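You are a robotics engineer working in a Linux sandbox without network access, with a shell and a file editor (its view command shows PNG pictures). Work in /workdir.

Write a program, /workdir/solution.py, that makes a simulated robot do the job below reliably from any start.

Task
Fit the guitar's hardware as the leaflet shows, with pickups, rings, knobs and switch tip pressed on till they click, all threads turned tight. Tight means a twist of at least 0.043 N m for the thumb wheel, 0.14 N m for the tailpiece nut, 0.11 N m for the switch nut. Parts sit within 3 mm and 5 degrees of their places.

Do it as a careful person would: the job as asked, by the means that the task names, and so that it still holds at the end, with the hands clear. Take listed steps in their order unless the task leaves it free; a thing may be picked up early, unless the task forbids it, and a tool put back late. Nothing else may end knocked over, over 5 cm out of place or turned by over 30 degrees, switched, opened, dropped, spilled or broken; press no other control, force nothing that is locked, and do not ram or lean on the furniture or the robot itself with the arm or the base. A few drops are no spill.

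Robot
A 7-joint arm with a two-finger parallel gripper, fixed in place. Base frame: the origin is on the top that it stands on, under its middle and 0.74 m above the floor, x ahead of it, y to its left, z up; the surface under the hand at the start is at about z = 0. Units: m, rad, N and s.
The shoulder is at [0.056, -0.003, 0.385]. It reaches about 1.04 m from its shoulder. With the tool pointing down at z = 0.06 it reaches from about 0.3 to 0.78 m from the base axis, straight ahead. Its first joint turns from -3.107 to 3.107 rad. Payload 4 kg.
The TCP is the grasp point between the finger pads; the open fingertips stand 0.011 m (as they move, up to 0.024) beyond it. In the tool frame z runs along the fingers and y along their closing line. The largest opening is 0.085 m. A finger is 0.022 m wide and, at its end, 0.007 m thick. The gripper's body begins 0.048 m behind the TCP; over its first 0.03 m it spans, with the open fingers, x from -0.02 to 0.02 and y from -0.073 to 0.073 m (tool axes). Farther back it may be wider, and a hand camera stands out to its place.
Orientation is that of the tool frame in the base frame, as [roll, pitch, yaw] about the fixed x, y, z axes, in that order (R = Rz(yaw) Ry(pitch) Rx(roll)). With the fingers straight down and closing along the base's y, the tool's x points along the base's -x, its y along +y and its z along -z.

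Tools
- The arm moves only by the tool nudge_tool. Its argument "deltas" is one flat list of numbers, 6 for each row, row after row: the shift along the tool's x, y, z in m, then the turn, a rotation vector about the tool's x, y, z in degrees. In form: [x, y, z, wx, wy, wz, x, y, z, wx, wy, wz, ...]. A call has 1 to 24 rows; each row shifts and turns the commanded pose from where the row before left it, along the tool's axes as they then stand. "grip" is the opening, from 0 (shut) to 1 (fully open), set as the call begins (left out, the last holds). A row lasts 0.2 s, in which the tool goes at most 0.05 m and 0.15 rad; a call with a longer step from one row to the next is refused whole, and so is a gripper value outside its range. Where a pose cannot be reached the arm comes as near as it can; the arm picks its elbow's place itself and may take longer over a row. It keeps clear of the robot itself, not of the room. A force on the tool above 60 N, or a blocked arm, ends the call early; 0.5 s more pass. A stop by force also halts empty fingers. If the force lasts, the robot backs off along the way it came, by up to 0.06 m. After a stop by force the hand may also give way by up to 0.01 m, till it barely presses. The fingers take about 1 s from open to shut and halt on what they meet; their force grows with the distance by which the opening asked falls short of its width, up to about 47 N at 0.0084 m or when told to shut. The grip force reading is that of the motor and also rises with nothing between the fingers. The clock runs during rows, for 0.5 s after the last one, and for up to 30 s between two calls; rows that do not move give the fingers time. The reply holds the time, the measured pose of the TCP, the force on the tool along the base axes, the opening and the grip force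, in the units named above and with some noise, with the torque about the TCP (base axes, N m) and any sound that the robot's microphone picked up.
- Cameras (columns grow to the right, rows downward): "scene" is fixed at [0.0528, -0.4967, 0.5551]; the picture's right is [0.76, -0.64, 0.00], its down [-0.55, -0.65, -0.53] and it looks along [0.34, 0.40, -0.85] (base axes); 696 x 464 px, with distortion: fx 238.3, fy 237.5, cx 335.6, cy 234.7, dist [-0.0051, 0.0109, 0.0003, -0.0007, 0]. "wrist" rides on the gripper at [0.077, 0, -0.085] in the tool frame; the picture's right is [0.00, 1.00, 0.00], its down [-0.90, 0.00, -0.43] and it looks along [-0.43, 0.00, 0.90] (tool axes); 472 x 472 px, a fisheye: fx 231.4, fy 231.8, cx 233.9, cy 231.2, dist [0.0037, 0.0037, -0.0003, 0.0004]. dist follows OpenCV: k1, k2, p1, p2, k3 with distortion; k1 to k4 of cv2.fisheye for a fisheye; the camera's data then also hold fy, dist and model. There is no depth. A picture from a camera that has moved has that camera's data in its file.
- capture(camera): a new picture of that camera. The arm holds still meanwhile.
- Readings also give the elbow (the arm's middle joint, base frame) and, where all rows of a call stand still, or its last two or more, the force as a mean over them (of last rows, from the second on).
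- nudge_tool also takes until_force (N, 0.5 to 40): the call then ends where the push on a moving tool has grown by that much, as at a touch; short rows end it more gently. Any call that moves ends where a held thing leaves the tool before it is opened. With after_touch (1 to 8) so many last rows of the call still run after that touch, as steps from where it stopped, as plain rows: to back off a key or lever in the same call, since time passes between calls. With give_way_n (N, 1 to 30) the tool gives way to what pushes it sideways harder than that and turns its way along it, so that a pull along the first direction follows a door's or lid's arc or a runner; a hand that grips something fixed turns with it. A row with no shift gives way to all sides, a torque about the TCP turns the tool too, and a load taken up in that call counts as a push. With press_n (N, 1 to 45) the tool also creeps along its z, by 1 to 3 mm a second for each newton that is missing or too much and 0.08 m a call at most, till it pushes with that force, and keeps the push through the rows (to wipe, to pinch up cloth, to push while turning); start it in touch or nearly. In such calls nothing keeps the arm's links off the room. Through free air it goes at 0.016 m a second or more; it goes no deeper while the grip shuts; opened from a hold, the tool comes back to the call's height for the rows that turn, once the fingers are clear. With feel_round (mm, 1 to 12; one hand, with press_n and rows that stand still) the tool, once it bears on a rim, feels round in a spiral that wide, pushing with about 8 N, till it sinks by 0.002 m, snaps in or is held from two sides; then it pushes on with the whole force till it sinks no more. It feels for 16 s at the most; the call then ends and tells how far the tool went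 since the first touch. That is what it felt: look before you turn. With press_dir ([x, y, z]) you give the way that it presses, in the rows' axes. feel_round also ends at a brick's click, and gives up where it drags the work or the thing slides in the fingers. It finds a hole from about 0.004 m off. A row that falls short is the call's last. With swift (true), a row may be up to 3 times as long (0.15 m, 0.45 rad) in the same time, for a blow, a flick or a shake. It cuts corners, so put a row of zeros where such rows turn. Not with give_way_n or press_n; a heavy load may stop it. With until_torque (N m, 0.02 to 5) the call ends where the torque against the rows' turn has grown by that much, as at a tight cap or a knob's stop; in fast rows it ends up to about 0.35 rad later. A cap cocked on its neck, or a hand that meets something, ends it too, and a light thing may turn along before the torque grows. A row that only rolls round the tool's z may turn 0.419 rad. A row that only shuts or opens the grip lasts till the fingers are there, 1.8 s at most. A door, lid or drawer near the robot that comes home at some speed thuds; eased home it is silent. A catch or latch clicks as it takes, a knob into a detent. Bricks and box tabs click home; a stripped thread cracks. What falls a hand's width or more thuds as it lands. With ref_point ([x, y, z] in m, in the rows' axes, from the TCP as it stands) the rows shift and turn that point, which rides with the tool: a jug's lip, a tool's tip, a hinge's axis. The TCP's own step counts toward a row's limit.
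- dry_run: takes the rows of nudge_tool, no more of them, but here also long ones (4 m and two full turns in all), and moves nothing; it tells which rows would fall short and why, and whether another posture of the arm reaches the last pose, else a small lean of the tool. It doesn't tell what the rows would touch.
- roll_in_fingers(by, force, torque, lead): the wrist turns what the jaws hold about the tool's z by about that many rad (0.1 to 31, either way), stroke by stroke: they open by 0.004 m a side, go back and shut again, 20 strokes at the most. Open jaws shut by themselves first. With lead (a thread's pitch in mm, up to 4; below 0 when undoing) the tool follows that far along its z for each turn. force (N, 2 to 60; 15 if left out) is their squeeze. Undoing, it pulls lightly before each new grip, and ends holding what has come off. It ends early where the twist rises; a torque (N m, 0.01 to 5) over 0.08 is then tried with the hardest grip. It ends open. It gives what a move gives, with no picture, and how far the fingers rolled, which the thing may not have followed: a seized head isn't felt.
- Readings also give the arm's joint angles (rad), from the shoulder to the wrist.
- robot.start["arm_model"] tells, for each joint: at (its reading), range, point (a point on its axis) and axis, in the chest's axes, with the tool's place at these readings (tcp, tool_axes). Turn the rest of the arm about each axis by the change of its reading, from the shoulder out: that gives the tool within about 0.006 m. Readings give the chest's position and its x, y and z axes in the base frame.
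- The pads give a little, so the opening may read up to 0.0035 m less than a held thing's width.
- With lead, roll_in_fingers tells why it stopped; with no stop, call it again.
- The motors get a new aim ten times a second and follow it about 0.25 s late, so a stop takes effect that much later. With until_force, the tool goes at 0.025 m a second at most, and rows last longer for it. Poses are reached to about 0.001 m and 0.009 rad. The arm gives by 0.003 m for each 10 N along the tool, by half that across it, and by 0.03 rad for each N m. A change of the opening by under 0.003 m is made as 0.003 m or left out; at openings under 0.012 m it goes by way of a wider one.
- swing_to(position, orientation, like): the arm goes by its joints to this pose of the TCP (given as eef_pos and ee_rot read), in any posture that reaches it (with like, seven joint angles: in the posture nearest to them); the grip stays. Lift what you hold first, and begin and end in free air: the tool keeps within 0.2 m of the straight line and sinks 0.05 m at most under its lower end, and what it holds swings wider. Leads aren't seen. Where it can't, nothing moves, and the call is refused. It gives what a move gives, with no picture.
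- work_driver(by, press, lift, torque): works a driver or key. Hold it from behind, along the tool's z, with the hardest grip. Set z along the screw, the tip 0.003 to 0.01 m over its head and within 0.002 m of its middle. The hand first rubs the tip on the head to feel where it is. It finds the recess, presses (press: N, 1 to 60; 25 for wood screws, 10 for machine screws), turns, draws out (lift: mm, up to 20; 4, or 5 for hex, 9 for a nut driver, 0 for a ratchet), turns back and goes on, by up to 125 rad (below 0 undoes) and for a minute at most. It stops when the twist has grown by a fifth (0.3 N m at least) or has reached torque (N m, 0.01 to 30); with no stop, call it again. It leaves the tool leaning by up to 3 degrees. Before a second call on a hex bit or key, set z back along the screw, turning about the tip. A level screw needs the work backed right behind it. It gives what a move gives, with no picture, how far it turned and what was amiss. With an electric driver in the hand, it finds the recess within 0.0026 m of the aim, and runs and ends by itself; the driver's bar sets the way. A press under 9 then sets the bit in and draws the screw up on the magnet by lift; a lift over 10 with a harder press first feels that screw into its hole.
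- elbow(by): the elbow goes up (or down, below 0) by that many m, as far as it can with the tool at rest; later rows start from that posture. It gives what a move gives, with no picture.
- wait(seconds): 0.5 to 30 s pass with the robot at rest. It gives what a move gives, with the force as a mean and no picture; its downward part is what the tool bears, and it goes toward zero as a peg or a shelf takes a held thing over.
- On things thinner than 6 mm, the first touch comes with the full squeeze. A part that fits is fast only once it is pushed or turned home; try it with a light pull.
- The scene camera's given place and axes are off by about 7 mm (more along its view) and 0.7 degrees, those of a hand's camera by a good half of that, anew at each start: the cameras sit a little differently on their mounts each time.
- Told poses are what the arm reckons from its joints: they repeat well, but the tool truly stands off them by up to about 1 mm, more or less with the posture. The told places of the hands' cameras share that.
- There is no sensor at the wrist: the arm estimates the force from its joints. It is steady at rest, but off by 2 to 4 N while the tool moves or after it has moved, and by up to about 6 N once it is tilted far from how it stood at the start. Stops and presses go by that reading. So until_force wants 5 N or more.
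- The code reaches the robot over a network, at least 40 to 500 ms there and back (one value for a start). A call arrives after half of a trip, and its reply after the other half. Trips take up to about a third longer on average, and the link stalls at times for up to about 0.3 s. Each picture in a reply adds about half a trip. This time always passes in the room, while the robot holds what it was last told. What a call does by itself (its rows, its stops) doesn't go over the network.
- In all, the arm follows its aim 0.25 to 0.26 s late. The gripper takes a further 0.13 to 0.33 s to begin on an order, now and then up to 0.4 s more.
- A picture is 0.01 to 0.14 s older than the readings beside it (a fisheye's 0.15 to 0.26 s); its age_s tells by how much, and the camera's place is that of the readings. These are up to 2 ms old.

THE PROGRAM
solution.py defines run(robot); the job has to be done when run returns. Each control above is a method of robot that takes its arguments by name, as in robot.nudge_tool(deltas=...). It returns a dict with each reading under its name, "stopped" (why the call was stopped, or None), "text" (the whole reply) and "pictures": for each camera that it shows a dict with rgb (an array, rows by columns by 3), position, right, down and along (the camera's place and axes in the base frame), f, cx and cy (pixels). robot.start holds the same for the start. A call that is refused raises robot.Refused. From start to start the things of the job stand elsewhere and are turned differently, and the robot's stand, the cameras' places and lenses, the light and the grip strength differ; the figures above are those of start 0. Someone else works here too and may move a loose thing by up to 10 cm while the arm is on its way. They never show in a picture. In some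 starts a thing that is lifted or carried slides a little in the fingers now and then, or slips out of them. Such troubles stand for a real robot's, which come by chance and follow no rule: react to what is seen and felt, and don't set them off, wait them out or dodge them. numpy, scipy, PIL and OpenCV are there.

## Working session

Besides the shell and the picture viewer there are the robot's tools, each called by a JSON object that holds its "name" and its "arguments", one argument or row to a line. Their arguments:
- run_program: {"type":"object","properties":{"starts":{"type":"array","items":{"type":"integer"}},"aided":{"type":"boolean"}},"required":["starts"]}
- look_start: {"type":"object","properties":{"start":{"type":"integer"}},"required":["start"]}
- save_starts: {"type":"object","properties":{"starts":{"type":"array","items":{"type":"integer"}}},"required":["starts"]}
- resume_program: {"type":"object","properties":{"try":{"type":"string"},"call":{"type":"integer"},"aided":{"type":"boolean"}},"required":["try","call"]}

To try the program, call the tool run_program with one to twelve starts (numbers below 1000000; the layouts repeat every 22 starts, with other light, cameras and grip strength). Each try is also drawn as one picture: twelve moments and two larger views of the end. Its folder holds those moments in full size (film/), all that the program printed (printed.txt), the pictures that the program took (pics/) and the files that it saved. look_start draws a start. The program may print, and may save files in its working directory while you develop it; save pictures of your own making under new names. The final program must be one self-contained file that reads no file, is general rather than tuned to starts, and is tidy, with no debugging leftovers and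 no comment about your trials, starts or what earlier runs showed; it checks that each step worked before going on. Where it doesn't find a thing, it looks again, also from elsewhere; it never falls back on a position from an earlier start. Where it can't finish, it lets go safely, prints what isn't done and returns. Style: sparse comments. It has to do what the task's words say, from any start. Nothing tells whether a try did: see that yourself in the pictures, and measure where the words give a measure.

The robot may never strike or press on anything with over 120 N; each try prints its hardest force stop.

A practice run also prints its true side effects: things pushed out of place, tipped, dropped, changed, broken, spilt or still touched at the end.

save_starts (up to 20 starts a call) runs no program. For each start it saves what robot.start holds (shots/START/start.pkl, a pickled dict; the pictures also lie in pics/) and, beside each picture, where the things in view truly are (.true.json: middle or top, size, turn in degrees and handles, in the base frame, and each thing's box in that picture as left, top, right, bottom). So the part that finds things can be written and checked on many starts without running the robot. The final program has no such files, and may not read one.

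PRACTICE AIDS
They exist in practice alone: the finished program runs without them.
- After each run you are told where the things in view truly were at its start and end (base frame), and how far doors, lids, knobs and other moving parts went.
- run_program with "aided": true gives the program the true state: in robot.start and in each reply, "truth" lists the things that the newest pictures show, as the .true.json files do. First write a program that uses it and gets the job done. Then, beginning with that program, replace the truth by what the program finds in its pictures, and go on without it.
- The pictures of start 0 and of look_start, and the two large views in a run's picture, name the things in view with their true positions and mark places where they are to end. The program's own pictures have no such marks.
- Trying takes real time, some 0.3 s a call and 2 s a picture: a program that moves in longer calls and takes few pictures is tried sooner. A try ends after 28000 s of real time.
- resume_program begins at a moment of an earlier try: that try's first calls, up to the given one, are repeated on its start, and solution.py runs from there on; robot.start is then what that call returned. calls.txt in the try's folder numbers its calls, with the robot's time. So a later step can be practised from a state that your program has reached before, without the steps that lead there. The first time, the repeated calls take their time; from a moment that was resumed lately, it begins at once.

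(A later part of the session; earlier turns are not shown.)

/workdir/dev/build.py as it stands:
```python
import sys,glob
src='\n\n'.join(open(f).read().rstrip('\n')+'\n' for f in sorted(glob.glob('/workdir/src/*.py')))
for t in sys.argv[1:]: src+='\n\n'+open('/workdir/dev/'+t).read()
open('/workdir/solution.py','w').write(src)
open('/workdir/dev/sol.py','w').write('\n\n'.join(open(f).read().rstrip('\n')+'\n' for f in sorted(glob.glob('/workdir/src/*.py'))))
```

```bash
cd /workdir; cat src/f_room.py src/h_pilot.py src/i_scout.py
```

```text
CAMERA = vec(77, 0, -85)
STAND_UP = (193, 420, 265)  # the leaflet and the plan, each on its sloping stand


def block(x, y, z, step, margin):
    """Rows of (x, y, z, margin) on the faces of a box."""
    lines = [np.linspace(*ends, math.ceil(abs(ends[1] - ends[0]) / step) + 1) for ends in (x, y, z)]
    points = np.stack(np.meshgrid(*lines), -1).reshape(-1, 3)
    points = points[(points[..., None] == vec(x, y, z)).any((1, 2))]
    return np.c_[points, np.full(len(points), margin)]


@lru_cache(None)
def hand_shape(opening):
    """The gripper, its camera and the wrist as points with margins, in the tool's frame."""
    y, tip = opening / 2, overhang(opening)
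    half = np.vstack([block((-PAD, PAD), (y, y + 7), (tip - 10, tip), 3.7, 0),
                      block((-PAD, PAD), (y, y + 11.5), (tip - 22, tip - 16), 5.5, 0),
                      block((-PAD, PAD), (y, y + 15), (tip - 38, tip - 28), 7.5, 0.5),
                      block((-13, 13), (y + 3, y + 31), (tip - 58, tip - 46), 9, 2),
                      block((-18, 18), (y + 1, y + 12), (-60, tip - 40), 9, 2),
                      block((-18, 18), (12, max(60, y + 28)), (-87, -58), 12, 3),
                      block((-28, 28), (0, 40), (-140, -65), 14, 4),
                      block((42, 100), (0, 20), (-120, -72), 14, 4),
                      block((-62, -40), (0, 20), (-145, -95), 20, 5),
                      block((45, 80), (0, 42), (-195, -160), 20, 6)])
    wrist = [(0, 0, z, 49) for z in range(-345, -150, 30)]
    return np.vstack([half, half * [1, -1, 1, 1], wrist])


def gaps(points, solids):
    """The level distance from each point to each solid's side, below zero within it."""
    x, y, yaw, half_x, half_y, corner, _, _, run = solids.T
    dx, dy = points[:, :1] - x, points[:, 1:2] - y
    along, across = dx * np.cos(yaw) + dy * np.sin(yaw), dy * np.cos(yaw) - dx * np.sin(yaw)
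    along = np.maximum(along, run * points[:, 2:3] - along) - half_x + corner
    across = np.abs(across) - half_y + corner
    return (np.hypot(np.maximum(along, 0), np.maximum(across, 0))
            + np.minimum(np.maximum(along, across), 0) - corner)


def clearance(solids, tcp, axes, opening, load=None):
    """The least level gap, up to 15 mm, between the hand and whatever stands as high as it."""
    shape = hand_shape(round(opening))
    shape = shape if load is None else np.vstack([shape, load])
    points, margins = tcp + shape[:, :3] @ axes.T, shape[:, 3]
    points[:, 2] -= margins + 0.4
    if points[:, 2].min() < 0:
        return -1.0
    solids = solids[solids[:, 7] > points[:, 2].min()]
    solids = solids[gaps(at_height(tcp, 0)[None], solids)[0] < 140 + 350 * math.hypot(*axes[:2, 2])]
    level = points[:, 2:] < solids[:, 7]
    low = level.any(1)
    return np.where(level[low], gaps(points[low], solids) - margins[low, None], 15).min(initial=15)


def way_out(part, solids):
    """The lift and then the shift, or None, that bring a part out from under anything."""
    corners = part.corners()
    roofs = solids[(solids[:, 6] > part.centre[2]) & (gaps(corners, solids).min(0) < 3)]
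    lift = min(32, roofs[:, 6].min(initial=999) - corners[:, 2].max() - 5)
    solids = solids[solids[:, 7] > part.bottom + lift - 2]
    for distance in (0, 12, 24, 40):
        shifts = [distance * heading(side) for side in np.arange(12) * PI / 6]
        room, shift = max(((gaps(corners + shift, solids).min(), shift) for shift in shifts), key=first)
        if room > 3:
            return lift, shift
    return lift, None


def hidden(solids, eye, points):
    """Which points a solid hides from the eye."""
    blocked = np.zeros(len(points), bool)
    if len(points):
        middle = points.mean(0)
        way = middle + np.linspace(0, 1, 8)[:, None] * (eye - middle)
        solids = solids[gaps(way, solids).min(0) < np.linalg.norm(points - middle, axis=1).max() + 25]
    for z in np.geomspace(12, eye[2], 24):
        cut = solids[(solids[:, 6] <= z) & (z <= solids[:, 7])]
        if len(cut):
            share = (z - points[:, 2:]) / (eye[2] - points[:, 2:])
            blocked |= (share[:, 0] > 0) & (gaps(points + share * (eye - points), cut) < 0).any(1)
    return blocked


class Room:
    """What stands on the table, as far as it is known. The table's frame is where the guitar lay at first."""

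    def __init__(self, shoulder):
        self.guitar, self.frame, self.rail, self.stand_ups, self.walls = None, None, None, [], []
        self.loose, self.doubts, self.fitted = [], [], []
        self.mount = [prism((15, 45), 0, (215, 350), 101, bottom=70), cylinder((0, 0), 230, 70),
                      cylinder(shoulder, 110, 450), cylinder((-58, 172), 70, 1500)]

    def place(self, x, y, z=0.0):
        return placed(self.frame, vec(x, y, z))

    def on_guitar(self, x, y, size, top, corner=0.0, bottom=-50.0):
        return prism(self.guitar.place(x, y), self.guitar.pose[2], size, top, corner, bottom)

    def neck(self):
        shaft = [self.on_guitar(0, -85.5 - 109 * i, (55 - 2.7 * i, 109), 55.5, bottom=32) for i in range(4)]
        return shaft + [self.on_guitar(0, -533, (124, 140), 59, bottom=24)]

    def body(self):
        """The body as blocks round its cavities."""
        blocks = [(-2, 210, (298, 188), 75), (78, -40, (100, 122), 25), (0, 48, (150, 56), 0), (0, -46, (150, 52), 0),
                  (-75, 60, (78, 266), 20), (75, 60, (78, 266), 20), (-90, 150, (96, 140), 35), (86, 150, (96, 140), 35)]
        return ([self.on_guitar(x, y, size, TOP, corner) for x, y, size, corner in blocks]
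                + [self.on_guitar(0, 60, (220, 260), TOP + SILVER_PICKUP.home, 25)])

    def screens(self):
        """The large solids, which may hide a part."""
        return np.array(self.mount + self.stand_ups + self.neck() + self.body())

    def fitted_parts(self):
        return [seated(job, self.guitar, job.kind.home) for job in self.fitted]

    def shelves(self):
        """The solids that a part may lie on."""
        solids = [prism(self.place(0, 110), self.frame[2], (335, 455), 3)] + self.body() + self.neck()
        if self.rail is not None:
            solids += [self.rail.solid()]
            solids += [cylinder(self.rail.centre + y * self.rail.axes[:, 1], 13, 16) for y in (-75, -25, 25, 75)]
        return solids + [part.solid() for part in self.fitted_parts()]

    def supports(self, place):
        """The heights at which a part at this place may lie, from low to high."""
        solids = np.array(self.shelves())
        depths = -gaps(at_height(place, 0)[None], solids)[0]
        floor = solids[(depths > 12) & (solids[:, 6] < 0), 7].max(initial=0)
        return sorted({floor, *solids[(depths > -4) & (solids[:, 7] > floor), 7]})

    def solids(self, without=None):
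        solids = self.mount + self.walls + self.stand_ups
        if self.guitar is not None:
            solids += self.shelves() + [part.solid() for part in self.loose if part is not without]
            solids += [cylinder(self.guitar.place(job.x, job.y), 6, TOP + job.kind.catch)
                       for job in JOBS if job.kind.round and job.kind is not PLATE]
        return np.array(solids)

    def turned(self, turn):
        """The room as it would be with the guitar turned by this much from how it lay at first."""
        room = copy(self)
        room.guitar = copy(self.guitar)
        pivot, yaw = self.guitar.place(0, PIVOT), self.frame[2] + turn
        room.guitar.pose = vec(*(pivot - PIVOT * heading(yaw + PI / 2))[:2], yaw)
        return room

    def is_crowded(self):
        """Whether the guitar comes too near to another thing on the table."""
        others = np.array(self.mount + self.stand_ups + [
            part.solid() for part in self.loose + [self.rail] if part and part.bottom < 30])
        rim = [(x, y, 0) for x, y in OUTLINE] + list(product((-28, 28), range(-460, -80, 15), [29]))
        rim = placed(self.guitar.pose, vec(*rim, *product((-62, 0, 62), range(-600, -460, 15), [22])))
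        return ((gaps(rim, others) < 5) & (rim[:, 2:] < others[:, 7])).any()
CARRY = 125.0


def both_ways(*values):
    return [0.0] + [sign * value for value in values for sign in (1, -1)]


class Pilot(Arm):
    """Chooses poses and ways that keep the hand clear of the room."""

    def __init__(self, robot):
        super().__init__(robot)
        self.room, self.load, self.shunned = Room(self.chain.shoulder), None, []

    def inward(self, point):
        return bearing(self.chain.shoulder - point)

    def effort(self, tcp, axes):
        """How awkward a pose is, with the way up from it."""
        _, _, _, roll, lean = self.chain.polar(tcp, axes)
        near, far = sorted(self.chain.span(at_height(tcp, z), axes) for z in (tcp[2], max(tcp[2], CARRY)))
        if near < 252 or far > 705 or abs(roll) > 2.85:
            return math.inf
        failures = sum(apart(tcp, place) < 15 and angle_between(axes, turn) < 0.2 for place, turn in self.shunned)
        return 5 * abs(lean) + 0.15 * roll ** 2 + max(0, 262 - near, far - 690) / 20 + 1.5 * failures

    def easiest(self, poses, opening, solids, least=1.5):
        """The cost of the easiest pose that is in reach and clear, and that pose or None."""
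        best = math.inf, None
        for effort, pose in sorted(((self.effort(*pose), pose) for pose in poses), key=first):
            if effort >= best[0]:
                break
            room = clearance(solids, *pose, opening)
            cost = effort + (max(0, 10 - room) / 5) ** 2
            if room >= least and cost < best[0] and all(
                    self.chain.posture(at_height(pose[0], z), pose[1]) is not None
                    for z in {pose[0][2], max(pose[0][2], CARRY)}):
                best = cost, pose
        return best

    def route(self, tcp, axes):
        """Poses with their postures that lead from over the hand to over a goal."""
        solids = self.room.solids()
        for height, split in product((CARRY, 160, 230, 310), (1, 3)):
            start, end = (self.chain.polar(at_height(place, max(place[2], height)), turn)
                           for place, turn in (self.aim, (tcp, axes)))
            legs = split * (1 + int(np.abs(end - start)[[1, 3]].max() / 1.7))
            poses = [self.chain.from_polar(*state) for state in np.linspace(start, end, legs + 1)]
            postures = [self.chain.posture(*pose) for pose in poses]
            if poses[0][0][2] < self.aim[0][2] + 10 or postures[0] is None:
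                postures[0] = self.joints
            if any(posture is None for posture in postures):
                continue
            way = [joints for a, b in zip(postures, postures[1:]) for joints in np.linspace(a, b, 4 + 20 // split)]
            if all(clearance(solids, *self.chain.forward(joints)[:2], self.opening, self.load) > 5
                   for joints in way[1:]):
                return poses, postures
        raise Refusal("there is no clear way")

    def travel(self, tcp, axes):
        """Goes up, across and gently down. A pose that it does not get to is shunned from then on."""
        self.shunned.append((tcp, axes))
        poses, postures = self.route(tcp, axes)
        if poses[0][0][2] > self.aim[0][2] + 2:
            self.move(poses[0][0], step=20)
        for pose, posture in zip(poses[1:], postures[1:]):
            self.swing(*pose, posture)
        if tcp[2] < self.aim[0][2] - 1 and not self.move(tcp, step=10, until_force=12):
            raise Trouble("something is in the hand's way")
        self.shunned.pop()

    def look_from(self, eye, target, yaws=None):
        """A view of the target with the camera at the eye, or None if there is none to be had."""
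        poses = []
        for yaw, lean in product(yaws or self.inward(eye) + vec(*both_ways(0.5, 1, 1.5, 2, 2.5)),
                                 both_ways(0.12, 0.25, 0.4, 0.55)):
            axes = pointing(yaw, lean)
            x, y, z = axes.T @ (target - eye)
            if -0.25 < math.atan2(-x, z) < 0.33 and abs(y) < 0.9 * z:
                poses.append((eye - axes @ CAMERA, axes))
        _, pose = self.easiest([pose for pose in poses if pose[0][2] > 58], self.opening, self.room.solids(), 9)
        if pose is None:
            return None
        try:
            self.travel(*pose)
        except Refusal:
            return None
        return self.look()

    def look_round(self, target, count, distances, slopes):
        """Views of the target from several sides."""
        solids, views = self.room.screens(), []
        eyes = [(i + j, target + distance * (math.sin(slope) * heading(side) + math.cos(slope) * UP))
                for (i, distance), (j, slope) in product(enumerate(distances), enumerate(slopes))
                for side in self.inward(target) + PI / 2 + np.arange(12) * PI / 6]
        eyes = [(rank + 100 * hidden(solids, eye, target[None])[0], eye) for rank, eye in eyes]

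        def cost(option):
            return option[0] + sum(4 * max(0, math.cos(bearing(option[1] - target) - bearing(view.place - target)) + 0.5)
                                   for view in views)

        while eyes and len(views) < count:
            eyes.sort(key=cost)
            views += filter(None, [self.look_from(eyes.pop(0)[1], target)])
        return views
# The part of the table round the guitar that is searched, in the table's frame.
AREA = (-400, 300), (-600, 560)


class Scout(Pilot):
    """Finds the guitar and the parts."""

    astray = None  # a part that is not where it was thought to be

    def find_guitar(self):
        views = []
        for azimuths in ((-0.7, 0, 0.7), (1.2, 0.35, -0.35, -1.2)):
            for azimuth in azimuths:
                self.travel(at_height(self.chain.shoulder + 250 * heading(azimuth), 380), pointing(azimuth + PI))
                views.append(self.look())
            gains = white_balance(views)
            self.gains = self.gains * gains
            for view in views:
                view.rgb *= gains
            pose = spot_guitar(views)
            if pose is not None:
                return pose, views
        raise Trouble("the guitar was not found")

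    def calibrate(self):
        """Finds the guitar, and from its cavities how the camera sits on the hand."""
        pose, views = self.find_guitar()
        room = self.room
        guitar = room.guitar = Guitar(pose)
        room.frame = pose
        room.walls = [prism(room.place(0, AREA[1][0] - 530), pose[2], (3000, 1000), 2000)]
        room.stand_ups = [prism(room.place(172 + 500, 0), pose[2], (1000, 3000), 2000, run=STAND_UP[0] / STAND_UP[2])]
        close = []
        for turn, x, y in ((PI, 80, 48), (PI / 2, 40, 25), (0.5, -15, 60), (-PI / 2, 40, 95)):
            for z in (300, 205):
                close += filter(None, [self.look_from(guitar.place(x, y, z), guitar.place(x, y),
                                                      [pose[2] + turn + extra for extra in both_ways(0.3, 0.6)])])
        if len(close) < 4 or guitar.fit(close, self.mount, (16, 8, 4, 2)) < 0.5:
            raise Trouble("the guitar's cavities were not seen well")
        for view in views:
            view.remount(self.mount)
        guitar.trace_edge(close + views)
        room.frame = guitar.pose

    def register(self):
        """Measures the guitar's pose anew."""
        guitar = self.room.guitar
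        self.grip(85)
        for least in (0.65, 0.5):
            views = list(filter(None, (self.look_from(guitar.place(x, y, 290), guitar.place(x, y))
                                       for x, y in ((50, 10), (0, 110), (50, 210)))))
            if guitar.fit(views, reaches=(25, 12, 5, 2)) > least:
                return
            guitar.pose = self.find_guitar()[0]
        raise Trouble("the guitar's edges were not seen well")

    def check_guitar(self, job):
        """Makes sure that the job's place is where it is thought to be."""
        guitar = self.room.guitar
        pose, place = guitar.pose, guitar.place(job.x, job.y)
        self.grip(85)
        view = self.look_from(guitar.place(45, 90, 300), guitar.place(45, 90))
        if view and guitar.fit([view], reaches=(5, 2)) > 0.5 and apart(guitar.place(job.x, job.y), place) < 1.3:
            guitar.pose = pose
        else:
            self.register()

    def survey(self, shift=0.0, missing=None):
        """Looks over the whole area, and under the neck, and notes what lies there."""
        self.grip(85)
        room, place, rows = self.room, self.room.place, np.arange(-520 + shift, 520, 165)
        shots = [((x - shift / 2, y, 310), (x, y, 0))
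                 for x, way in ((125, -1), (-85, 1), (-280, -1)) for y in rows[::way]]
        shots += [((x, y + shift / 2, 170), (0, y, 0)) for x, y in ((-150, -400), (-150, -200), (130, -200), (130, -400))]
        views = list(filter(None, (self.look_from(place(*eye), place(*target)) for eye, target in shots)))
        if not views:
            raise Trouble("the table could not be looked over")
        stand_ups = find_stand_ups(views, room.frame)
        if len(stand_ups) == 2:
            room.stand_ups = stand_ups
        if room.rail is None:
            room.rail = next((rail for rail in best_first(find_parts(views, room, [RAIL], AREA)) if rail.score > 0.25), None)
        kinds = dict.fromkeys(BLACK_PICKUP if job.kind is SILVER_PICKUP else job.kind
                              for job in JOBS if job not in room.fitted)
        room.doubts = []
        self.note(replace(part, tumbled=part.kind is missing) for part in find_parts(views, room, kinds, AREA))
        if missing:
            self.note(replace(part, tumbled=True) for part in find_stray(views, room, missing, AREA, True))

    def search(self):
        """Looks round the place where a part went astray."""
        self.grip(85)
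        room, lost = self.room, self.astray
        target = at_height(lost.centre, room.supports(lost.centre)[-1] + 15)
        views = self.look_round(target, 4, (270, 330, 400), (0.3, 0.5, 0.15))
        box = [(middle - 140, middle + 140) for middle in unplaced(room.frame, target)[:2]]
        self.note(replace(part, tumbled=lost.tumbled or apart(part.centre, target) < 15)
                  for part in find_stray(views, room, lost.kind, box, lost.tumbled))
        self.astray = None

    def note(self, found):
        """Keeps the parts that are sure, and as many likely ones as are still wanted."""
        room = self.room
        wanted = [job.kind for job in JOBS if job not in room.fitted]
        found = [part for part in found if part.score > 0.17 and gaps(part.centre[None], np.array(room.stand_ups)).min() > 0
                 and not any(part.kind is doubt.kind and clash(part, doubt) for doubt in room.doubts)]
        parts, room.loose = distinct(best_first(found + room.loose)), []
        for part in parts:
            known = sum(other.kind is part.kind for other in room.loose)
            if known < wanted.count(part.kind) or (part.score > 0.4 and part.bottom < 30):
                room.loose.append(part)

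    def inspect(self, guess):
        """Measures a part from close by. Returns it, or None if it is not there."""
        self.grip(85)
        room = self.room
        views = self.look_round(guess.centre, 3 + guess.tumbled, (175, 215, 270), (0.33, 0.55, 0.8))
        part = measure(guess, views, room)
        room.loose.remove(guess)
        if part and part.kind is guess.kind:
            part.score = 1.0
            room.loose = distinct([part] + room.loose)
            return part
        room.doubts.append(guess)
        self.note(filter(None, [part]))
        self.astray = guess
        return None
```

```bash
cd /workdir; cat src/g_vision.py
```

```text
# How the parts look: hue, lightness range, (inset, height) of their rims, and the marks
# (x, y, width, length) on their tops and undersides.
Look = namedtuple("Look", "hue light rims marks bores", defaults=((), ()))
GREY, CHROME, CREAM = (0.005, 0.01), (-0.005, 0.0), (0.02, 0.05)
GOLD, ORANGE, WOOD = (0.1, 0.22), (0.22, 0.09), (0.11, 0.08)
POLES = [(x, y, 5, 5) for x in (-9, 9) for y in np.arange(-2.5, 3) * 10.25]
SADDLES, SADDLES_HUE = [(0, 0, 5.5, 59)], (0.06, 0.13)


def holes(diameter, *places):
    return [(0, y, diameter, diameter) for y in places or (0,)]


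LOOKS = {
    WHEEL: Look(GOLD, (30, 255), [(0.5, 0), (0.5, 6.3)], holes(5.3), holes(5.3)),
    TAILPIECE: Look(GREY, (10, 90), [(0, 0), (0, 12)], holes(7.3, -41, 41), holes(7.3, -41, 41)),
    CAP: Look(CHROME, (50, 255), [(0.2, 0), (0.8, 8), (2.7, 11.5)], (), holes(6.5)),
    BRIDGE: Look(GREY, (50, 255), [(0.3, 0), (0, 9.3)], holes(6.6, -37, 37) + SADDLES, holes(6.6, -37, 37)),
    SILVER_PICKUP: Look(GREY, (55, 255), [(0.5, 0), (0.5, 26)], POLES),
    BLACK_PICKUP: Look(GREY, (5, 70), [(0.5, 0), (0.5, 26)], POLES),
    RING: Look(CREAM, (50, 255), [(0, 0), (0, 8)], [(0, 0, 39, 71)], [(0, 0, 39, 71)]),
    PLATE: Look(CREAM, (60, 255), [(0, 0), (0, 4)], holes(12.5), holes(12.5)),
    SWITCH_NUT: Look(GREY, (40, 255), [(0.3, 0), (0.3, 8)], holes(12.4), holes(12.4)),
    TIP: Look(ORANGE, (30, 200), [(0, 0), (0, 13), (2.3, 19)], (), holes(4.5)),
    GOLD_KNOB: Look(GOLD, (30, 255), [(0.5, 0), (1.2, 15.6)], (), holes(6.5)),
    BLACK_KNOB: Look(GREY, (5, 70), [(0.5, 0), (1.2, 15.6)], (), holes(6.5)),
    RAIL: Look(WOOD, (40, 200), [(0, 0), (0, 8)]),
}


def polygon(width, length, z, count=24):
    if width != length:
        return np.c_[rectangle(width, length), np.full(4, z)]
    return vec(*(at_height(heading(2 * PI * i / count) * width / 2, z) for i in range(count)))


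@lru_cache(None)
def wire_model(kind):
    """Points on a part's edges, each with its tangent and the normals of the two faces that meet there.

    A tangent's length is its weight, and a part's long edges weigh no more than its short ones."""
    (width, length, height), look, rows = kind.size, LOOKS[kind], []

    def add(starts, ends, ones, others):
        for start, end, one, other in zip(*np.broadcast_arrays(starts, ends, ones, others)):
            count = math.ceil(np.linalg.norm(end - start) / 4.8)
            tangent = (end - start) / count * [1, width / length, 1]
            rows.extend((start + (end - start) * (i + 0.5) / count, tangent, one, other) for i in range(count))

    rims = [polygon(width - 2 * inset, length - 2 * inset, z - height / 2) for inset, z in look.rims]
    faces = [np.cross(np.roll(low, -1, 0) - low, high - low) for low, high in zip(rims, rims[1:])]
    faces = [-UP] + [face / np.linalg.norm(face, axis=1, keepdims=True) for face in faces] + [UP]
    for rim, below, above in zip(rims, faces, faces[1:]):
        add(rim, np.roll(rim, -1, 0), below, above)
    for low, high, face in zip(rims, rims[1:], faces[1:]):
        add(low, high, face, np.roll(face, 1, 0))
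    for marks, rim, normal in ((look.marks, rims[-1], UP), (look.bores, rims[0], -UP)):
        for x, y, *size in marks:
            mark = polygon(*size, rim[0, 2], 12) + [x, y, 0]
            add(mark, np.roll(mark, -1, 0), normal, normal)
    return np.array(rows).transpose(1, 0, 2)


def visible_edges(part, view, solids):
    """The edge points that a view shows, the edges' directions in it, and their weights."""
    points, tangents, ones, others = wire_model(part.kind) @ part.axes.T
    sight = view.place - part.centre - points
    sight /= np.linalg.norm(sight, axis=1, keepdims=True)
    one, other, bend = (ones * sight).sum(1), (others * sight).sum(1), (ones * others).sum(1)
    inner = (np.minimum(one, other) > 0.15) * np.where(bend > 0.999, 1, 0.5 * (bend < 0.93))
    weights = np.where(one * other < 0, 1, inner)
    points, tangents, weights = points[weights > 0], tangents[weights > 0], weights[weights > 0]
    pixels = view.pixels(points + part.centre)
    run = (view.pixels(points + part.centre + tangents) - pixels) @ [1, 1j]
    shown = view.shows(pixels) & ~hidden(solids, view.place, points + part.centre)
    weights = weights * np.abs(run) / (weights * np.abs(run)).sum()
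    return points[shown], -np.exp(-2j * np.angle(run[shown])), weights[shown]


def blanked(view, parts, solids):
    """The view without the edges of these parts."""
    view, mask = copy(view), np.ones((*view.rgb.shape[:2], 1), np.float32)
    for part in parts:
        radius = round(1 + 2 * view.focal[0] / np.linalg.norm(view.place - part.centre))
        for pixel in view.pixels(part.centre + visible_edges(part, view, solids)[0]):
            cv2.circle(mask, pixel.round().astype(int).tolist(), radius, 0, -1)
    view.edges = [field * mask for field in view.edges]
    return view


def align(part, views, solids, spread, rounds=9):
    """Moves a part's model onto the edges in the views. Returns it with how well it fits as its score."""
    random, part, spread = np.random.default_rng(0), replace(part), vec(*spread)
    for step in range(rounds):
        if step % 3 == 0:
            models = [(view, *visible_edges(part, view, solids), part.axes) for view in views]
        tries = random.normal(size=(90, 6)) * spread * (np.arange(90) > 0)[:, None]
        scores, total = np.zeros(len(tries)), 0.25
        for view, points, directions, weights, axes in models:
            if len(points):
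                points = points @ axes @ part.axes.T
                moved = part.centre + points + tries[:, None, :3] + np.cross(tries[:, None, 3:], points)
                field = view.sample(view.pixels(moved), view.edges[step >= rounds // 3]) @ [1, 1j]
                scores += (field * directions).real @ weights
                total += weights.sum()
        best = tries[np.argsort(-scores)[:9]]
        mean = np.linspace(0.2, 0.0222, 9) @ best
        part.centre, part.axes = part.centre + mean[:3], rotation(mean[3:]) @ part.axes
        spread, part.score = 0.4 * spread + 0.6 * best.std(0), scores.max() / total
    return part


def hue_of(rgb):
    return -np.diff(rgb, axis=-1) / (rgb.sum(-1, keepdims=True) + 15)


def part_colours(part, views, solids):
    """The part's median colour in each view, taken just inside its edges."""
    points, tangents, ones, others = wire_model(part.kind)
    outer = (ones * others).sum(1) < 0.9
    points = np.vstack([(points + 2 * np.cross(normals, tangents) * sign / np.linalg.norm(tangents, axis=1)[:, None])[outer]
                        for normals, sign in ((ones, -1), (others, 1))]) @ part.axes.T + part.centre
    normals, colours = np.vstack([ones[outer], others[outer]]) @ part.axes.T, []
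    for view in views:
        sight, pixels = view.place - points, view.pixels(points)
        seen = ((normals * sight).sum(1) > 0.3 * np.linalg.norm(sight, axis=1)) & view.shows(pixels)
        seen &= ~hidden(solids, view.place, points)
        if seen.sum() > 4:
            colours.append(np.median(view.sample(pixels[None, seen])[0], 0))
    return np.array(colours).reshape(-1, 3)


def colour_match(part, views, solids):
    """From 0 to 1, how well the colours suit the kind. Glare in a view or two does not count."""
    look, colours = LOOKS[part.kind], part_colours(part, views, solids)
    if not len(colours):
        return 0.0
    hue_gap = np.quantile(np.linalg.norm(hue_of(colours) - look.hue, axis=1), 0.3)
    light = np.quantile(colours.mean(1), 0.35)
    light_gap = math.log(np.clip(light, *look.light) / (light + 1e-3))
    return math.exp(-(hue_gap / (0.06 + 0.25 * math.hypot(*look.hue))) ** 2 - (light_gap / 0.5) ** 2)


def pickup_kind(part, views):
    """The poles are brighter than the black cover and darker than the silver one."""
    poles = vec(*((x, y, 13) for x, y, _, _ in POLES))
    contrasts = []
    for view in views:
        on, off = (view.pixels(part.centre + points @ part.axes.T) for points in (poles, poles * [0.45, 1, 1]))
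        contrasts += list(np.log((view.sample(on[None])[0].sum(1) + 9) / (view.sample(off[None])[0].sum(1) + 9))[view.shows(on)])
    return BLACK_PICKUP if np.sum(contrasts) > 0 else SILVER_PICKUP


def resting(kind, tumbled):
    """The ways that a part can lie on a level, as axes."""
    step = min(7 / kind.size[1], 0.35)
    rolls = [0.0, PI] if tumbled and not kind.two_faced else [0.0]
    ways = list(product([0.0] if kind.round else np.arange(0, PI, step), rolls))
    if kind is TIP or (tumbled and kind.size[2] > kind.size[0] / 4):
        ways += [(yaw, PI / 2) for yaw in np.arange(0, 2 * PI, step)]
    return [spin(yaw) @ rotation([0, roll, 0]) for yaw, roll in ways]


def leaning(axes):
    return [rotation(tilt * heading(side)) @ axes for tilt in (0.25, 0.52) for side in np.arange(12) * PI / 6]


def sweep(kind, turns, feet, views, solids):
    """A part for each of these turns, on the one of these points where it fits best."""
    parts, middle = [], feet.mean(0)
    for axes in turns:
        part, scores, total = Part(kind, middle, axes), np.zeros(len(feet)), 0.25
        rise = part.extent(UP) * UP
        part.centre = middle + rise
        for view in views:
            points, directions, weights = visible_edges(part, view, solids)
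            if len(points):
                offsets = view.pixels(part.centre + points) - view.pixels(part.centre)
                field = view.sample(view.pixels(feet + rise)[:, None] + offsets, view.edges[0])
                scores += field.reshape(len(feet), -1) @ np.float32((weights * directions.conj()).view(float))
                total += weights.sum()
        parts.append(Part(kind, feet[scores.argmax()] + rise, axes, scores.max() / total))
    return best_first(parts)


def recognise(guess, views, room):
    """The part of the guess's kind that best explains the views near it."""
    kind, solids, supports = guess.kind, room.screens(), room.supports(guess.centre)
    may_lean = guess.tumbled or (kind in (WHEEL, PLATE, SWITCH_NUT) and RAIL.size[2] in supports)
    starts = []
    if may_lean or kind is TIP:
        turns, heights = resting(kind, guess.tumbled), supports
        if guess.tumbled:
            turns += leaning(guess.axes)
            heights = np.arange(guess.centre[2] + 3, max(-2, guess.centre[2] - 16 - max(kind.size) / 4), -3)
        elif may_lean:
            turns += leaning(np.eye(3))
            heights = supports + [z + 3 for z in supports]
        feet = np.vstack([grid(guess.centre, 7.5, 1.5, z).reshape(-1, 3) for z in heights])
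        starts = sweep(kind, turns, feet, views, solids)[:5]
    level = [guess.settled(z) for z in supports]
    level += [part.settled(min(supports, key=lambda z: abs(z - part.bottom))) for part in starts]
    fits = [align(part, views, solids, (2.5, 2.5, 0, 0, 0, 0 if kind.round and part.flat else 3 / max(kind.size)))
            for part in level]
    for start in starts if may_lean else ():
        part = align(start, views, solids, (1, 1, 1, *[2.5 / max(kind.size)] * 3))
        part.score *= 0.92
        fits.append(part.settled(part.bottom) if part.flat else part)
    part = max(fits, key=lambda part: part.score * (1 if part.tilt < 1 or kind is TIP else 0.92))
    if kind.two_faced and part.axes[:, 2] @ guess.axes[:, 2] < 0:
        part.axes = part.axes @ FLIP
    if kind in (SILVER_PICKUP, BLACK_PICKUP) and part.tilt < 1:
        part.kind = pickup_kind(part, views)
    return replace(part, score=part.score * colour_match(part, views, solids), tumbled=guess.tumbled)


def nearest_views(views, point, solids, count=5):
    views = [view for view in views if view.shows(view.pixels(point))]
    return sorted(views, key=lambda view: np.linalg.norm(view.place - point) ** 2 / view.place[2]
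                  + 400 * hidden(solids, view.place, point[None])[0])[:count]


def layer(views, solids, points):
    """The edges and hues that the views agree on at a level grid of points."""
    edges, hues, count = 0, 0, 0.3
    for view in views:
        rgb, shown = view.plan(points)
        coarse = points[2::5, 2::5].reshape(-1, 3)
        near = np.linalg.norm(coarse - view.place, axis=1) < 1.65 * view.place[2]
        near[near] = ~hidden(solids, view.place, coarse[near])
        near = cv2.resize(np.float32(near).reshape(points[2::5, 2::5].shape[:2]), shown.shape[::-1])
        weight = cv2.erode(near * shown, np.ones((3, 3)))[..., None]
        edges, hues, count = edges + weight * edge_field(rgb), hues + weight * hue_of(rgb), count + weight
    return edges / count, hues / count


def rim_scores(kind, yaw, edges, step):
    """How well the edges of a part's top match at each place of a layer."""
    points, tangents, _, others = wire_model(kind) @ spin(yaw).T
    half = math.ceil(math.hypot(*kind.size[:2]) / 2 / step) + 2
    kernel, top = np.zeros((2 * half + 1,) * 2, complex), others[:, 2] > 0.99
    run = tangents[top] @ [1, 1j, 0]
    for share in (-0.33, 0, 0.33):
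        columns, rows = np.round((points[top] + share * tangents[top])[:, :2] / step + half).astype(int).T
        np.add.at(kernel, (rows, columns), -run ** 2 / np.abs(run) / np.abs(run).sum() / 3)
    return sum(cv2.filter2D(edges[..., i], -1, part, borderType=cv2.BORDER_CONSTANT)
               for i, part in enumerate((kernel.real, kernel.imag)))


def guesses(kind, layers):
    """The likeliest places and yaws of a kind; a layer is (points, yaw, step, edges, hues)."""
    found = []
    for points, turn, step, edges, hues in layers:
        yaws = [0.0] if kind.round else np.arange(0, PI, 7 / kind.size[1])
        best, best_yaw = np.full(edges.shape[:2], -1.0), np.zeros(edges.shape[:2])
        for yaw in yaws:
            scores = rim_scores(kind, yaw, edges, step)
            best_yaw[scores > best] = yaw
            best = np.maximum(best, scores)
        if kind.round or kind is BRIDGE:
            hue, radius = (SADDLES_HUE, 1.5) if kind is BRIDGE else (LOOKS[kind].hue, kind.size[0] / 2 - 3)
            band = cv2.circle(np.zeros((25, 25)), (12, 12), round(radius / step), 1)
            gap = np.linalg.norm(cv2.filter2D(hues, -1, band / band.sum()) - hue, axis=2)
            best = (best + 0.2 * (kind is TIP)) * np.exp(-(gap / (0.06 + 0.4 * math.hypot(*hue))) ** 2)
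        peaks = (best == cv2.dilate(best, np.ones((9, 9)))) & (best > 0.1)
        found += [Part(kind, place, spin(turn + yaw), score)
                  for place, yaw, score in zip(points[peaks], best_yaw[peaks], best[peaks])]
    return distinct(best_first(found)[:60])


def clash(one, other):
    """Whether two parts claim the same place."""
    if one.kind is not other.kind and any(part.tumbled and not part.flat for part in (one, other)):
        return np.linalg.norm(one.centre - other.centre) < 10
    return any(gaps(a.centre[None], np.array([b.solid()]))[0, 0] < max(min(a.kind.size[:2]) / 2 - 12, -2.5)
               for a, b in ((one, other), (other, one)))


def distinct(parts, known=()):
    """The parts that clash with none before them and with no known one."""
    kept = list(known)
    for part in parts:
        if not any(clash(part, other) for other in kept):
            kept.append(part)
    return kept[len(known):]


def best_first(parts):
    return sorted(parts, key=lambda part: -part.score)


def find_parts(views, room, kinds, box):
    """The parts of each kind that may stand on the table, within a box of the table's frame."""
    solids, step, pose, heights = room.screens(), 1.6, room.frame, vec(7, 14, 23)
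    x, y = np.meshgrid(*(np.arange(*ends, step) for ends in box))
    grids = [placed(pose, np.dstack([x, y, np.full_like(x, z)])) for z in heights]
    layers = [(points, pose[2], step, *layer(views, solids, points)) for points in grids]
    for kind in kinds:
        own = [layers[np.argmin(np.abs(heights - kind.size[2]))]]
        found = [guess for guess in guesses(kind, layers if kind.round else own) if room.supports(guess.centre)[0] < 20]
        yield from (recognise(guess, nearest_views(views, guess.centre, solids), room)
                    for guess in found[:10 if kind.round else 6])


def find_stray(views, room, kind, box, tumbled):
    """Where a part may have got to within a box of the table's frame, on the table or on anything else."""
    solids, found = room.screens(), []
    known = [part for part in room.loose if part.score > 0.4] + room.fitted_parts()
    views = [blanked(view, known, solids) for view in views]
    for x, y in product(*(np.arange(low + 20, high, 40) for low, high in box)):
        middle = room.place(x, y)
        levels = {z for corner in rectangle(30, 30) for z in room.supports(room.place(*(corner + (x, y))))}
        for z in {8 * (z // 8): z for z in sorted(levels, reverse=True)}.values():
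            near = nearest_views(views, at_height(middle, z + 8), solids, 4)
            feet = placed(room.frame, grid((x, y), 20, 2.0, z).reshape(-1, 3))
            for part in distinct(sweep(kind, resting(kind, tumbled), feet, near, solids[:0])[:8])[:2]:
                found.append(replace(part, score=part.score * colour_match(part, near, solids)))
    found = distinct(best_first(found)[:40], [doubt for doubt in room.doubts if doubt.kind is kind])
    return [recognise(replace(guess, tumbled=tumbled), nearest_views(views, guess.centre, solids), room)
            for guess in found[:8]]


def measure(guess, views, room):
    """What close views show near a guess: a part of its kind or of a similar one, or None."""
    similar = WHEEL, CAP, SWITCH_NUT, GOLD_KNOB, BLACK_KNOB
    views = [blanked(view, room.fitted_parts(), room.screens()) for view in views]
    part = best_first(recognise(replace(guess, kind=kind), views, room)
                      for kind in (similar if guess.kind in similar else [guess.kind]))[0]
    return part if part.score > 0.27 else None


def find_stand_ups(views, pose):
    """The solids of the leaflet and the plan, by their white feet beyond the guitar's mat."""
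    depth, length, height = STAND_UP
    x, y = np.meshgrid(np.arange(170, 330, 1.5), np.arange(-680, 680, 5.0))
    steps = []
    for view in views:
        rgb, shown = view.plan(placed(pose, np.dstack([x, y, 0 * x])))
        light = np.log(rgb.mean(2) + 10)
        steps.append(np.ma.array(cv2.Sobel(light, -1, 1, 0, ksize=1), mask=~shown))
    steps, feet = np.clip(np.ma.median(np.ma.stack(steps), 0).filled(0), 0, 0.2), []
    for slope in np.arange(-0.2, 0.2, 0.005):
        line = np.zeros((length // 5, 61), np.float32)
        line[np.arange(len(line)), np.round(30 + slope * np.linspace(-0.5, 0.5, len(line)) * length / 1.5).astype(int)] = 1
        match = cv2.filter2D(steps, -1, line / len(line), borderType=cv2.BORDER_CONSTANT)
        feet += zip(match.max(1), x[0, match.argmax(1)], y[:, 0], np.full(len(y), -slope))
    solids, taken = [], []
    for score, foot_x, foot_y, yaw in sorted(feet, reverse=True):
        if score > 0.08 and all(abs(foot_y - other) > 0.9 * length for other in taken):
            taken.append(foot_y)
            middle = placed(pose, vec(foot_x, foot_y, 0) + depth / 2 * heading(yaw))
            solids.append(prism(middle, pose[2] + yaw, (depth, length + 20), height, run=depth / height))
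    return solids[:2]
```

```bash
cd /workdir; cat dev/t_x.py; echo ------; cat dev/t_log.py; echo -----; cat dev/t_drop.py; echo ----; cat dev/resume.py; echo ----; cat dev/rv.py; ls runs | tail -40
```

```text
def run(robot):
    f = Arm(robot); np.set_printoptions(precision=2, suppress=True, linewidth=200)
    def say(w):
        print(w, f.tcp, f.force, round(f.opening, 1), (f.stopped or '')[:70], [l for l in f.text.split('\n') if 'heard' in l])
        if f.stopped and 'limit' in f.stopped: raise Trouble
    centre = vec(338.81, 172.49, 50.); width, stroke, rows = 19, 2.1, 15
    try:
        for lean, low, yaw in ((0, 51, -150), (0, 44.7, -150), (0.18, 51, -88), (0.18, 44.7, -88)):
            tcp, axes = grip_pose(centre + (low - 44.7) * UP, pointing(np.radians(yaw), lean), 19, low)
            f.grip(28); f.lift(30); f.move(tcp + 30 * UP, axes); f.settle(tcp + 30 * UP, axes); f.lower(tcp[2] + 2); f.settle(tcp, axes)
            point = (f.axes.T @ (centre - f.tcp) / 1000).tolist()
            turn = np.degrees(-f.axes[2] * 0.14)
            for i in range(2):
                f.grip(10)
                if f.stopped: say('grip')
                f.send([[0, 0, 0, *turn]] * 6 + [[0, 0, 0, *-turn]] * 6 + [[0, 0, 0, *turn]] * 6 + [[0, 0, 0, *-turn]] * 6, ref_point=point); say((lean, low))
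                f.grip(28)
    except Trouble as e: print(e)
------
import pickle, io, time, traceback
np.set_printoptions(suppress=True, linewidth=200, precision=1)
NAMES={'guitar bridge':BRIDGE,'guitar tailpiece':TAILPIECE,'switch plate':PLATE,'guitar pickup':SILVER_PICKUP,'pickup ring':RING,'thumb wheel':WHEEL,'tailpiece nut':CAP,'volume knob':GOLD_KNOB,'tone knob':BLACK_KNOB,'switch nut':SWITCH_NUT,'switch tip':TIP}
STD = ('time', 'eef_pos', 'ee_rot', 'contact_force', 'torque', 'opening', 'finger_force', 'joint angles', 'elbow', 'joints allow', 'chest', 'mean force')
CONST = list(LOOKS) + JOBS + [Part, Room, Guitar, Chain, Grasp]
STATE = None; FIX = 0; FIRST = 0; LAST = 99; ONLY = None
class Pk(pickle._Pickler):
    def persistent_id(s, o): return next((str(i) for i, c in enumerate(CONST) if c is o), None)
class Upk(pickle.Unpickler):
    def persistent_load(s, i): return CONST[int(i)]
class Spy:
    def __init__(s, robot): s.r = robot; s.start = robot.start; s.Refused = robot.Refused; s.n = 0; s.truth = []; s.trace = open('trace.txt', 'w'); s.pics = []; s.t = 0
    def __getattr__(s, k):
        def f(**kw):
            s.n += 1
            who = '>'.join({fr.name: 0 for fr in traceback.extract_stack()[:-1] if fr.name not in ('_run_module_as_main', '_run_code', 'call', 'send', 'run', '<module>', 'work', 'insist', 'wrapped', '<genexpr>', 'f', 'fit')})[-60:]
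            d = {a: b for a, b in kw.items() if a not in ('deltas', 'like', 'orientation', 'position', 'ref_point', 'press_dir')}
            try: rep = getattr(s.r, k)(**kw)
            except s.Refused as e:
                s.n -= 1; print(s.n, who, k, 'REFUSED', e, file=s.trace, flush=True); raise
            if k == 'capture':
                s.truth = rep.get('truth', []); print(s.n, 'capture', len(s.pics), file=s.trace); s.pics.append(s.n)
            else:
                s.t = rep['time']
                att = np.degrees(attitude(Rotation.from_euler('xyz', rep['ee_rot']).as_matrix()))
                print(s.n, '%.0f' % s.t, who, k[:5], len(kw.get('deltas', ())) // 6, d or '', np.array(rep['eef_pos']) * 1000, att, 'F', np.array(rep['contact_force']), 'w %.1f %.0fN' % (rep['opening'] * 1000, rep['finger_force']),
                      [l[:110] for l in rep['text'].split('\n') if not l.startswith(STD)] or '', file=s.trace, flush=True)
            return rep
        return f
class Done(Exception): pass
LOG = open('log.txt', 'w'); _print = print
def print(*a, **k):
    if 'file' in k or not str(a[0]).startswith('Trying'): _print(*a, **k)
    if 'file' not in k: _print('>>>', *a, file=LOG, flush=True)
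class Dev(Fitter):
    def __init__(s, robot):
        if STATE:
            s.shunned = []; s.__dict__.update(Upk(io.BytesIO(bytes.fromhex(STATE))).load()); s.robot = robot; robot.n = s.n + FIX; s.read(robot.start)
        else: super().__init__(robot)
        s.shots = []
    def say(s, *a): print('[%d %.0fs]' % (s.robot.n, s.robot.t), *a, file=LOG, flush=True)
    def err(s, part):
        T = [t for t in s.robot.truth if t['name'] in NAMES and NAMES[t['name']].size == part.kind.size]
        t = min(T, key=lambda t: apart(np.array(t['centre']) * 1000, part.centre), default=None)
        if t is None or apart(np.array(t['centre']) * 1000, part.centre) > 120: return ''
        return 'err %s dyaw %.0f tilt %s' % (part.centre - np.array(t['centre']) * 1000, 0 if part.kind.round else np.degrees(wrap(bearing(part.axes[:, 0]) - np.radians(t['yaw']), PI)), t['tilt'])
    def desc(s, p): return '%s %.2f %s t%.0f%s' % (p.kind.name, p.score, unplaced(s.room.frame, p.centre).round(), np.degrees(p.tilt), '*' * int(p.tumbled))
    def look(s):
        v = super().look(); s.shots.append((s.robot.n, v.told, v.focal, v.centre, v.bend, v.opening, s.robot.truth))
        return v
    def dump(s, name):
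        s.n = s.robot.n; f = io.BytesIO(); Pk(f).dump({k: v for k, v in s.__dict__.items() if k not in ('robot', 'shots')}); open(name, 'wb').write(f.getvalue())
        pickle.dump(s.shots, open('shots.pkl', 'wb'))
    def calibrate(s):
        super().calibrate(); s.say('guitar', s.room.guitar.pose * [1, 1, 57.3], 'mount', s.mount, 'gains', s.gains * 10)
    def register(s):
        super().register(); s.say('register', (s.room.guitar.pose - s.room.frame) * [1, 1, 57.3])
    def push_neck(s, turn):
        s.say('turn by %.1f' % np.degrees(turn)); super().push_neck(turn)
    def noted(s, what, t, n):
        r = s.room
        s.say('noted', len(s.shots) - n, what, '%.0fs' % (time.process_time() - t), 'rail', bool(r.rail), len(r.stand_ups), len(r.loose), 'lack', [k.name for k in {j.kind for j in JOBS} if sum(p.kind is k for p in r.loose) < sum(j.kind is k and j not in r.fitted for j in JOBS)], 'weak', [s.desc(p) for p in r.loose if p.score < .33])
    def survey(s, *a):
        t, n = time.process_time(), len(s.shots); super().survey(*a); s.noted('survey', t, n)
    def search(s):
        t, n, p = time.process_time(), len(s.shots), s.astray; s.dump('search%04d.pkl' % s.robot.n); super().search(); s.noted('search ' + s.desc(p), t, n)
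    def inspect(s, guess):
        p = super().inspect(guess); s.say('inspect', s.desc(guess), '->', p and s.desc(p), p and s.err(p)); return p
    def pick(s, part, take):
        s.say('pick', np.degrees(attitude(take.pose[1])), 'w %.0f %.0f' % (take.grasp.width, take.opening), take.shift if take.shift.any() else ''); super().pick(part, take)
    def put_down(s, job=None):
        super().put_down(job); s.say('put down', s.desc(s.room.loose[-1]), np.degrees(attitude(s.axes)))
    def put_on(s, job):
        super().put_on(job); s.say('put on', np.degrees(attitude(s.axes)))
    def touch(s, job, height):
        h = super().touch(job, height); s.say('touch', h and round(h, 1), 'home', job.kind.home, np.degrees(attitude(s.axes)), 'clicked' if s.clicked else ''); return h
    def call(s, name, *a, **k):
        super().call(name, *a, **k)
        if name == 'roll_in_fingers': s.say('roll', 'twist' in s.text)
    def fit(s, job):
        i = JOBS.index(job)
        if i > LAST: raise Done
        if not os.path.exists('state%02d.pkl' % i): s.dump('state%02d.pkl' % i); s.say('JOB', i, job.kind.name)
        super().fit(job)
    def work(s):
        if not STATE:
            s.insist(s.calibrate); s.insist(s.survey)
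        for i, job in enumerate(JOBS):
            if job not in s.room.fitted and (ONLY is None or i in ONLY):
                s.insist(s.fit, job); s.insist(s.turn_guitar, 0)
import os, resource
def run(robot):
    f = Dev(Spy(robot))
    try:
        for step in (f.work, lambda: f.insist(f.withdraw)):
            try: step()
            except Trouble as e: print('Stopped:', e)
            except Done: pass
    except Exception: print(traceback.format_exc()[-1500:])
    f.dump('state99.pkl')
    print('Not done:', [j.kind.name for j in JOBS if j not in f.room.fitted], 'cpu %.0f' % time.process_time(), 'MB', resource.getrusage(0).ru_maxrss // 1000)
-----
P_DROP = 1.0
class Dev(Dev):
    fell = ()
    def truth_of(s, kind):
        return [(unplaced(s.room.frame, np.array(t['centre']) * 1000).round().astype(int).tolist(), t['tilt']) for t in s.robot.truth if NAMES.get(t['name']) and NAMES[t['name']].size == kind.size]
    def search(s):
        kind = s.astray.kind; known = list(s.room.loose); super().search()
        s.say('   found', [s.desc(p) for p in s.room.loose if p not in known], 'truth', s.truth_of(kind))
    def put_on(s, job):
        rng = np.random.default_rng([JOBS.index(job), int(abs(s.mount[0]) * 1000)])
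        _, pose = s.seating(job, s.grasp)
        if job not in s.fell and pose is not None and rng.random() < P_DROP:
            s.fell += (job,); u = rng.random(); tcp, axes = pose; zero = tcp[2] - job.kind.engaged
            s.placed, s.clicked = s.held, False
            grip = min(1, (s.grasp.width + 8) / 85); v = np.zeros(3)
            if u < .15:
                s.move(at_height(s.aim[0], rng.uniform(s.aim[0][2], 125)), step=20); v = 10 * UP
            elif u < .6:
                poses, _ = s.route(at_height(tcp, zero + 42), axes); a, b = s.chain.polar(*poses[0]), s.chain.polar(*poses[-1]); w = rng.uniform(.1, .9)
                mid = s.chain.from_polar(*(a + w * (b - a))); v = s.chain.from_polar(*(a + (w + .05) * (b - a)))[0] - mid[0]
                v *= min(25, np.linalg.norm(v) * 20 * (1 - w) / 3) / np.linalg.norm(v); s.travel(*mid)
            else:
                s.travel(at_height(tcp + [*rng.normal(size=2) * .7, 0], rng.uniform(zero + (30 if job.kind is PLATE else job.kind.catch + 3), 125)), axes)
            s.say('DROP u %.2f at' % u, unplaced(s.room.frame, s.tcp).round())
            s.send([[*(s.axes.T @ v / 1000), 0, 0, 0]] * 3, grip=grip)
        super().put_on(job)
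    def candidates(s, kind, passed):
        s.surveys = 0; return super().candidates(kind, passed)
    def survey(s, *a):
        s.surveys = getattr(s, 'surveys', 0) + 1
        if s.surveys > 1: raise Impasse('dev: one survey only')
        super().survey(*a)
    def work(s):
        if not STATE:
            s.insist(s.calibrate); s.insist(s.survey)
        for i, job in enumerate(JOBS):
            if job not in s.room.fitted and (ONLY is None or i in ONLY):
                try: s.insist(s.fit, job)
                except Impasse as e:
                    print('FAILED', i, job.kind.name, e); s.dump('fail%02d.pkl' % i); s.insist(s.free_hand); s.placed = s.astray = None; s.room.fitted.append(job)
                s.insist(s.turn_guitar, 0)
----
"""python dev/resume.py RUN JOB [LAST] [ONLY,..] -> builds solution.py that resumes there"""
import os,sys,glob,pickle,subprocess,io
run=glob.glob('/workdir/runs/%s*'%sys.argv[1])[0]; job=int(sys.argv[2])
b=open('%s/state%02d.pkl'%(run,job),'rb').read()
class Any:
    def __init__(s,*a,**k): pass
    def __new__(c,*a,**k): return object.__new__(c)
class U(pickle.Unpickler):
    def persistent_load(s,i): return Any
n=U(io.BytesIO(b)).load()['n']
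open('/workdir/dev/t_opt.py','w').write('LAST=%s\nONLY=%s\nSTATE=%r\n'%(sys.argv[3] if len(sys.argv)>3 else 99,'[%s]'%sys.argv[4] if len(sys.argv)>4 else None,b.hex()))
subprocess.run(['python','/workdir/dev/build.py','t_log.py','t_opt.py',*os.environ.get('TAILS','').split()])
print('try',run.split('/')[-1],'call',n)
----
"""views of a logged run: views(run) -> {call: View}, state(run, n)"""
import sys,pickle,glob,json,io; sys.path.insert(0,'/workdir/dev')
from ds import *
import sol
CONST=list(LOOKS)+JOBS+[Part,Room,Guitar,Chain,Grasp]
class Upk(pickle.Unpickler):
    def persistent_load(s,i): return CONST[int(i)]
def folder(run): return glob.glob('/workdir/runs/%s*'%run)[0]
def state(run,n=99): return Upk(open('%s/state%02d.pkl'%(folder(run),n),'rb')).load()
def views(run,calls=None):
    st=state(run); d=folder(run); shots=pickle.load(open(d+'/shots.pkl','rb'))
    files=sorted((f for f in glob.glob(d+'/pics/*_wrist.png') if not f.endswith('/000_wrist.png')),key=lambda f:int(f.split('/')[-1].split('_')[0]))
    files=files[len(files)-len(shots):]; out={}
    for f,(n,told,focal,centre,bend,opening,truth) in zip(files,shots):
        if calls is not None and n not in calls: continue
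        j=json.load(open(f[:-3]+'json')); j['rgb']=cv2.imread(f)[:,:,::-1]
        assert np.abs(np.array(j['position'])*1000-told[0]).max()<.01,(f,n)
        out[n]=View(j,opening,st['mount'],st['gains']); out[n].truth=truth
    return out
def fitter(run,n=99):
    f=Fitter.__new__(Fitter); f.__dict__.update(state(run,n)); return f
015_start8
016_start20
016_start8
017_start8
018_start8
019_start8
020_start8
021_start8
022_start1
023_start1
024_start1
025_start1
026_start0
026_start13
026_start19
026_start2
026_start20
026_start3
026_start4
026_start5
026_start7
026_start8
027_start7
028_start7
029_start7
030_start10
030_start11
030_start12
030_start14
030_start15
030_start16
030_start17
030_start18
030_start6
030_start9
031_start6
032_start6
033_start6
034_start6
035_start6
```

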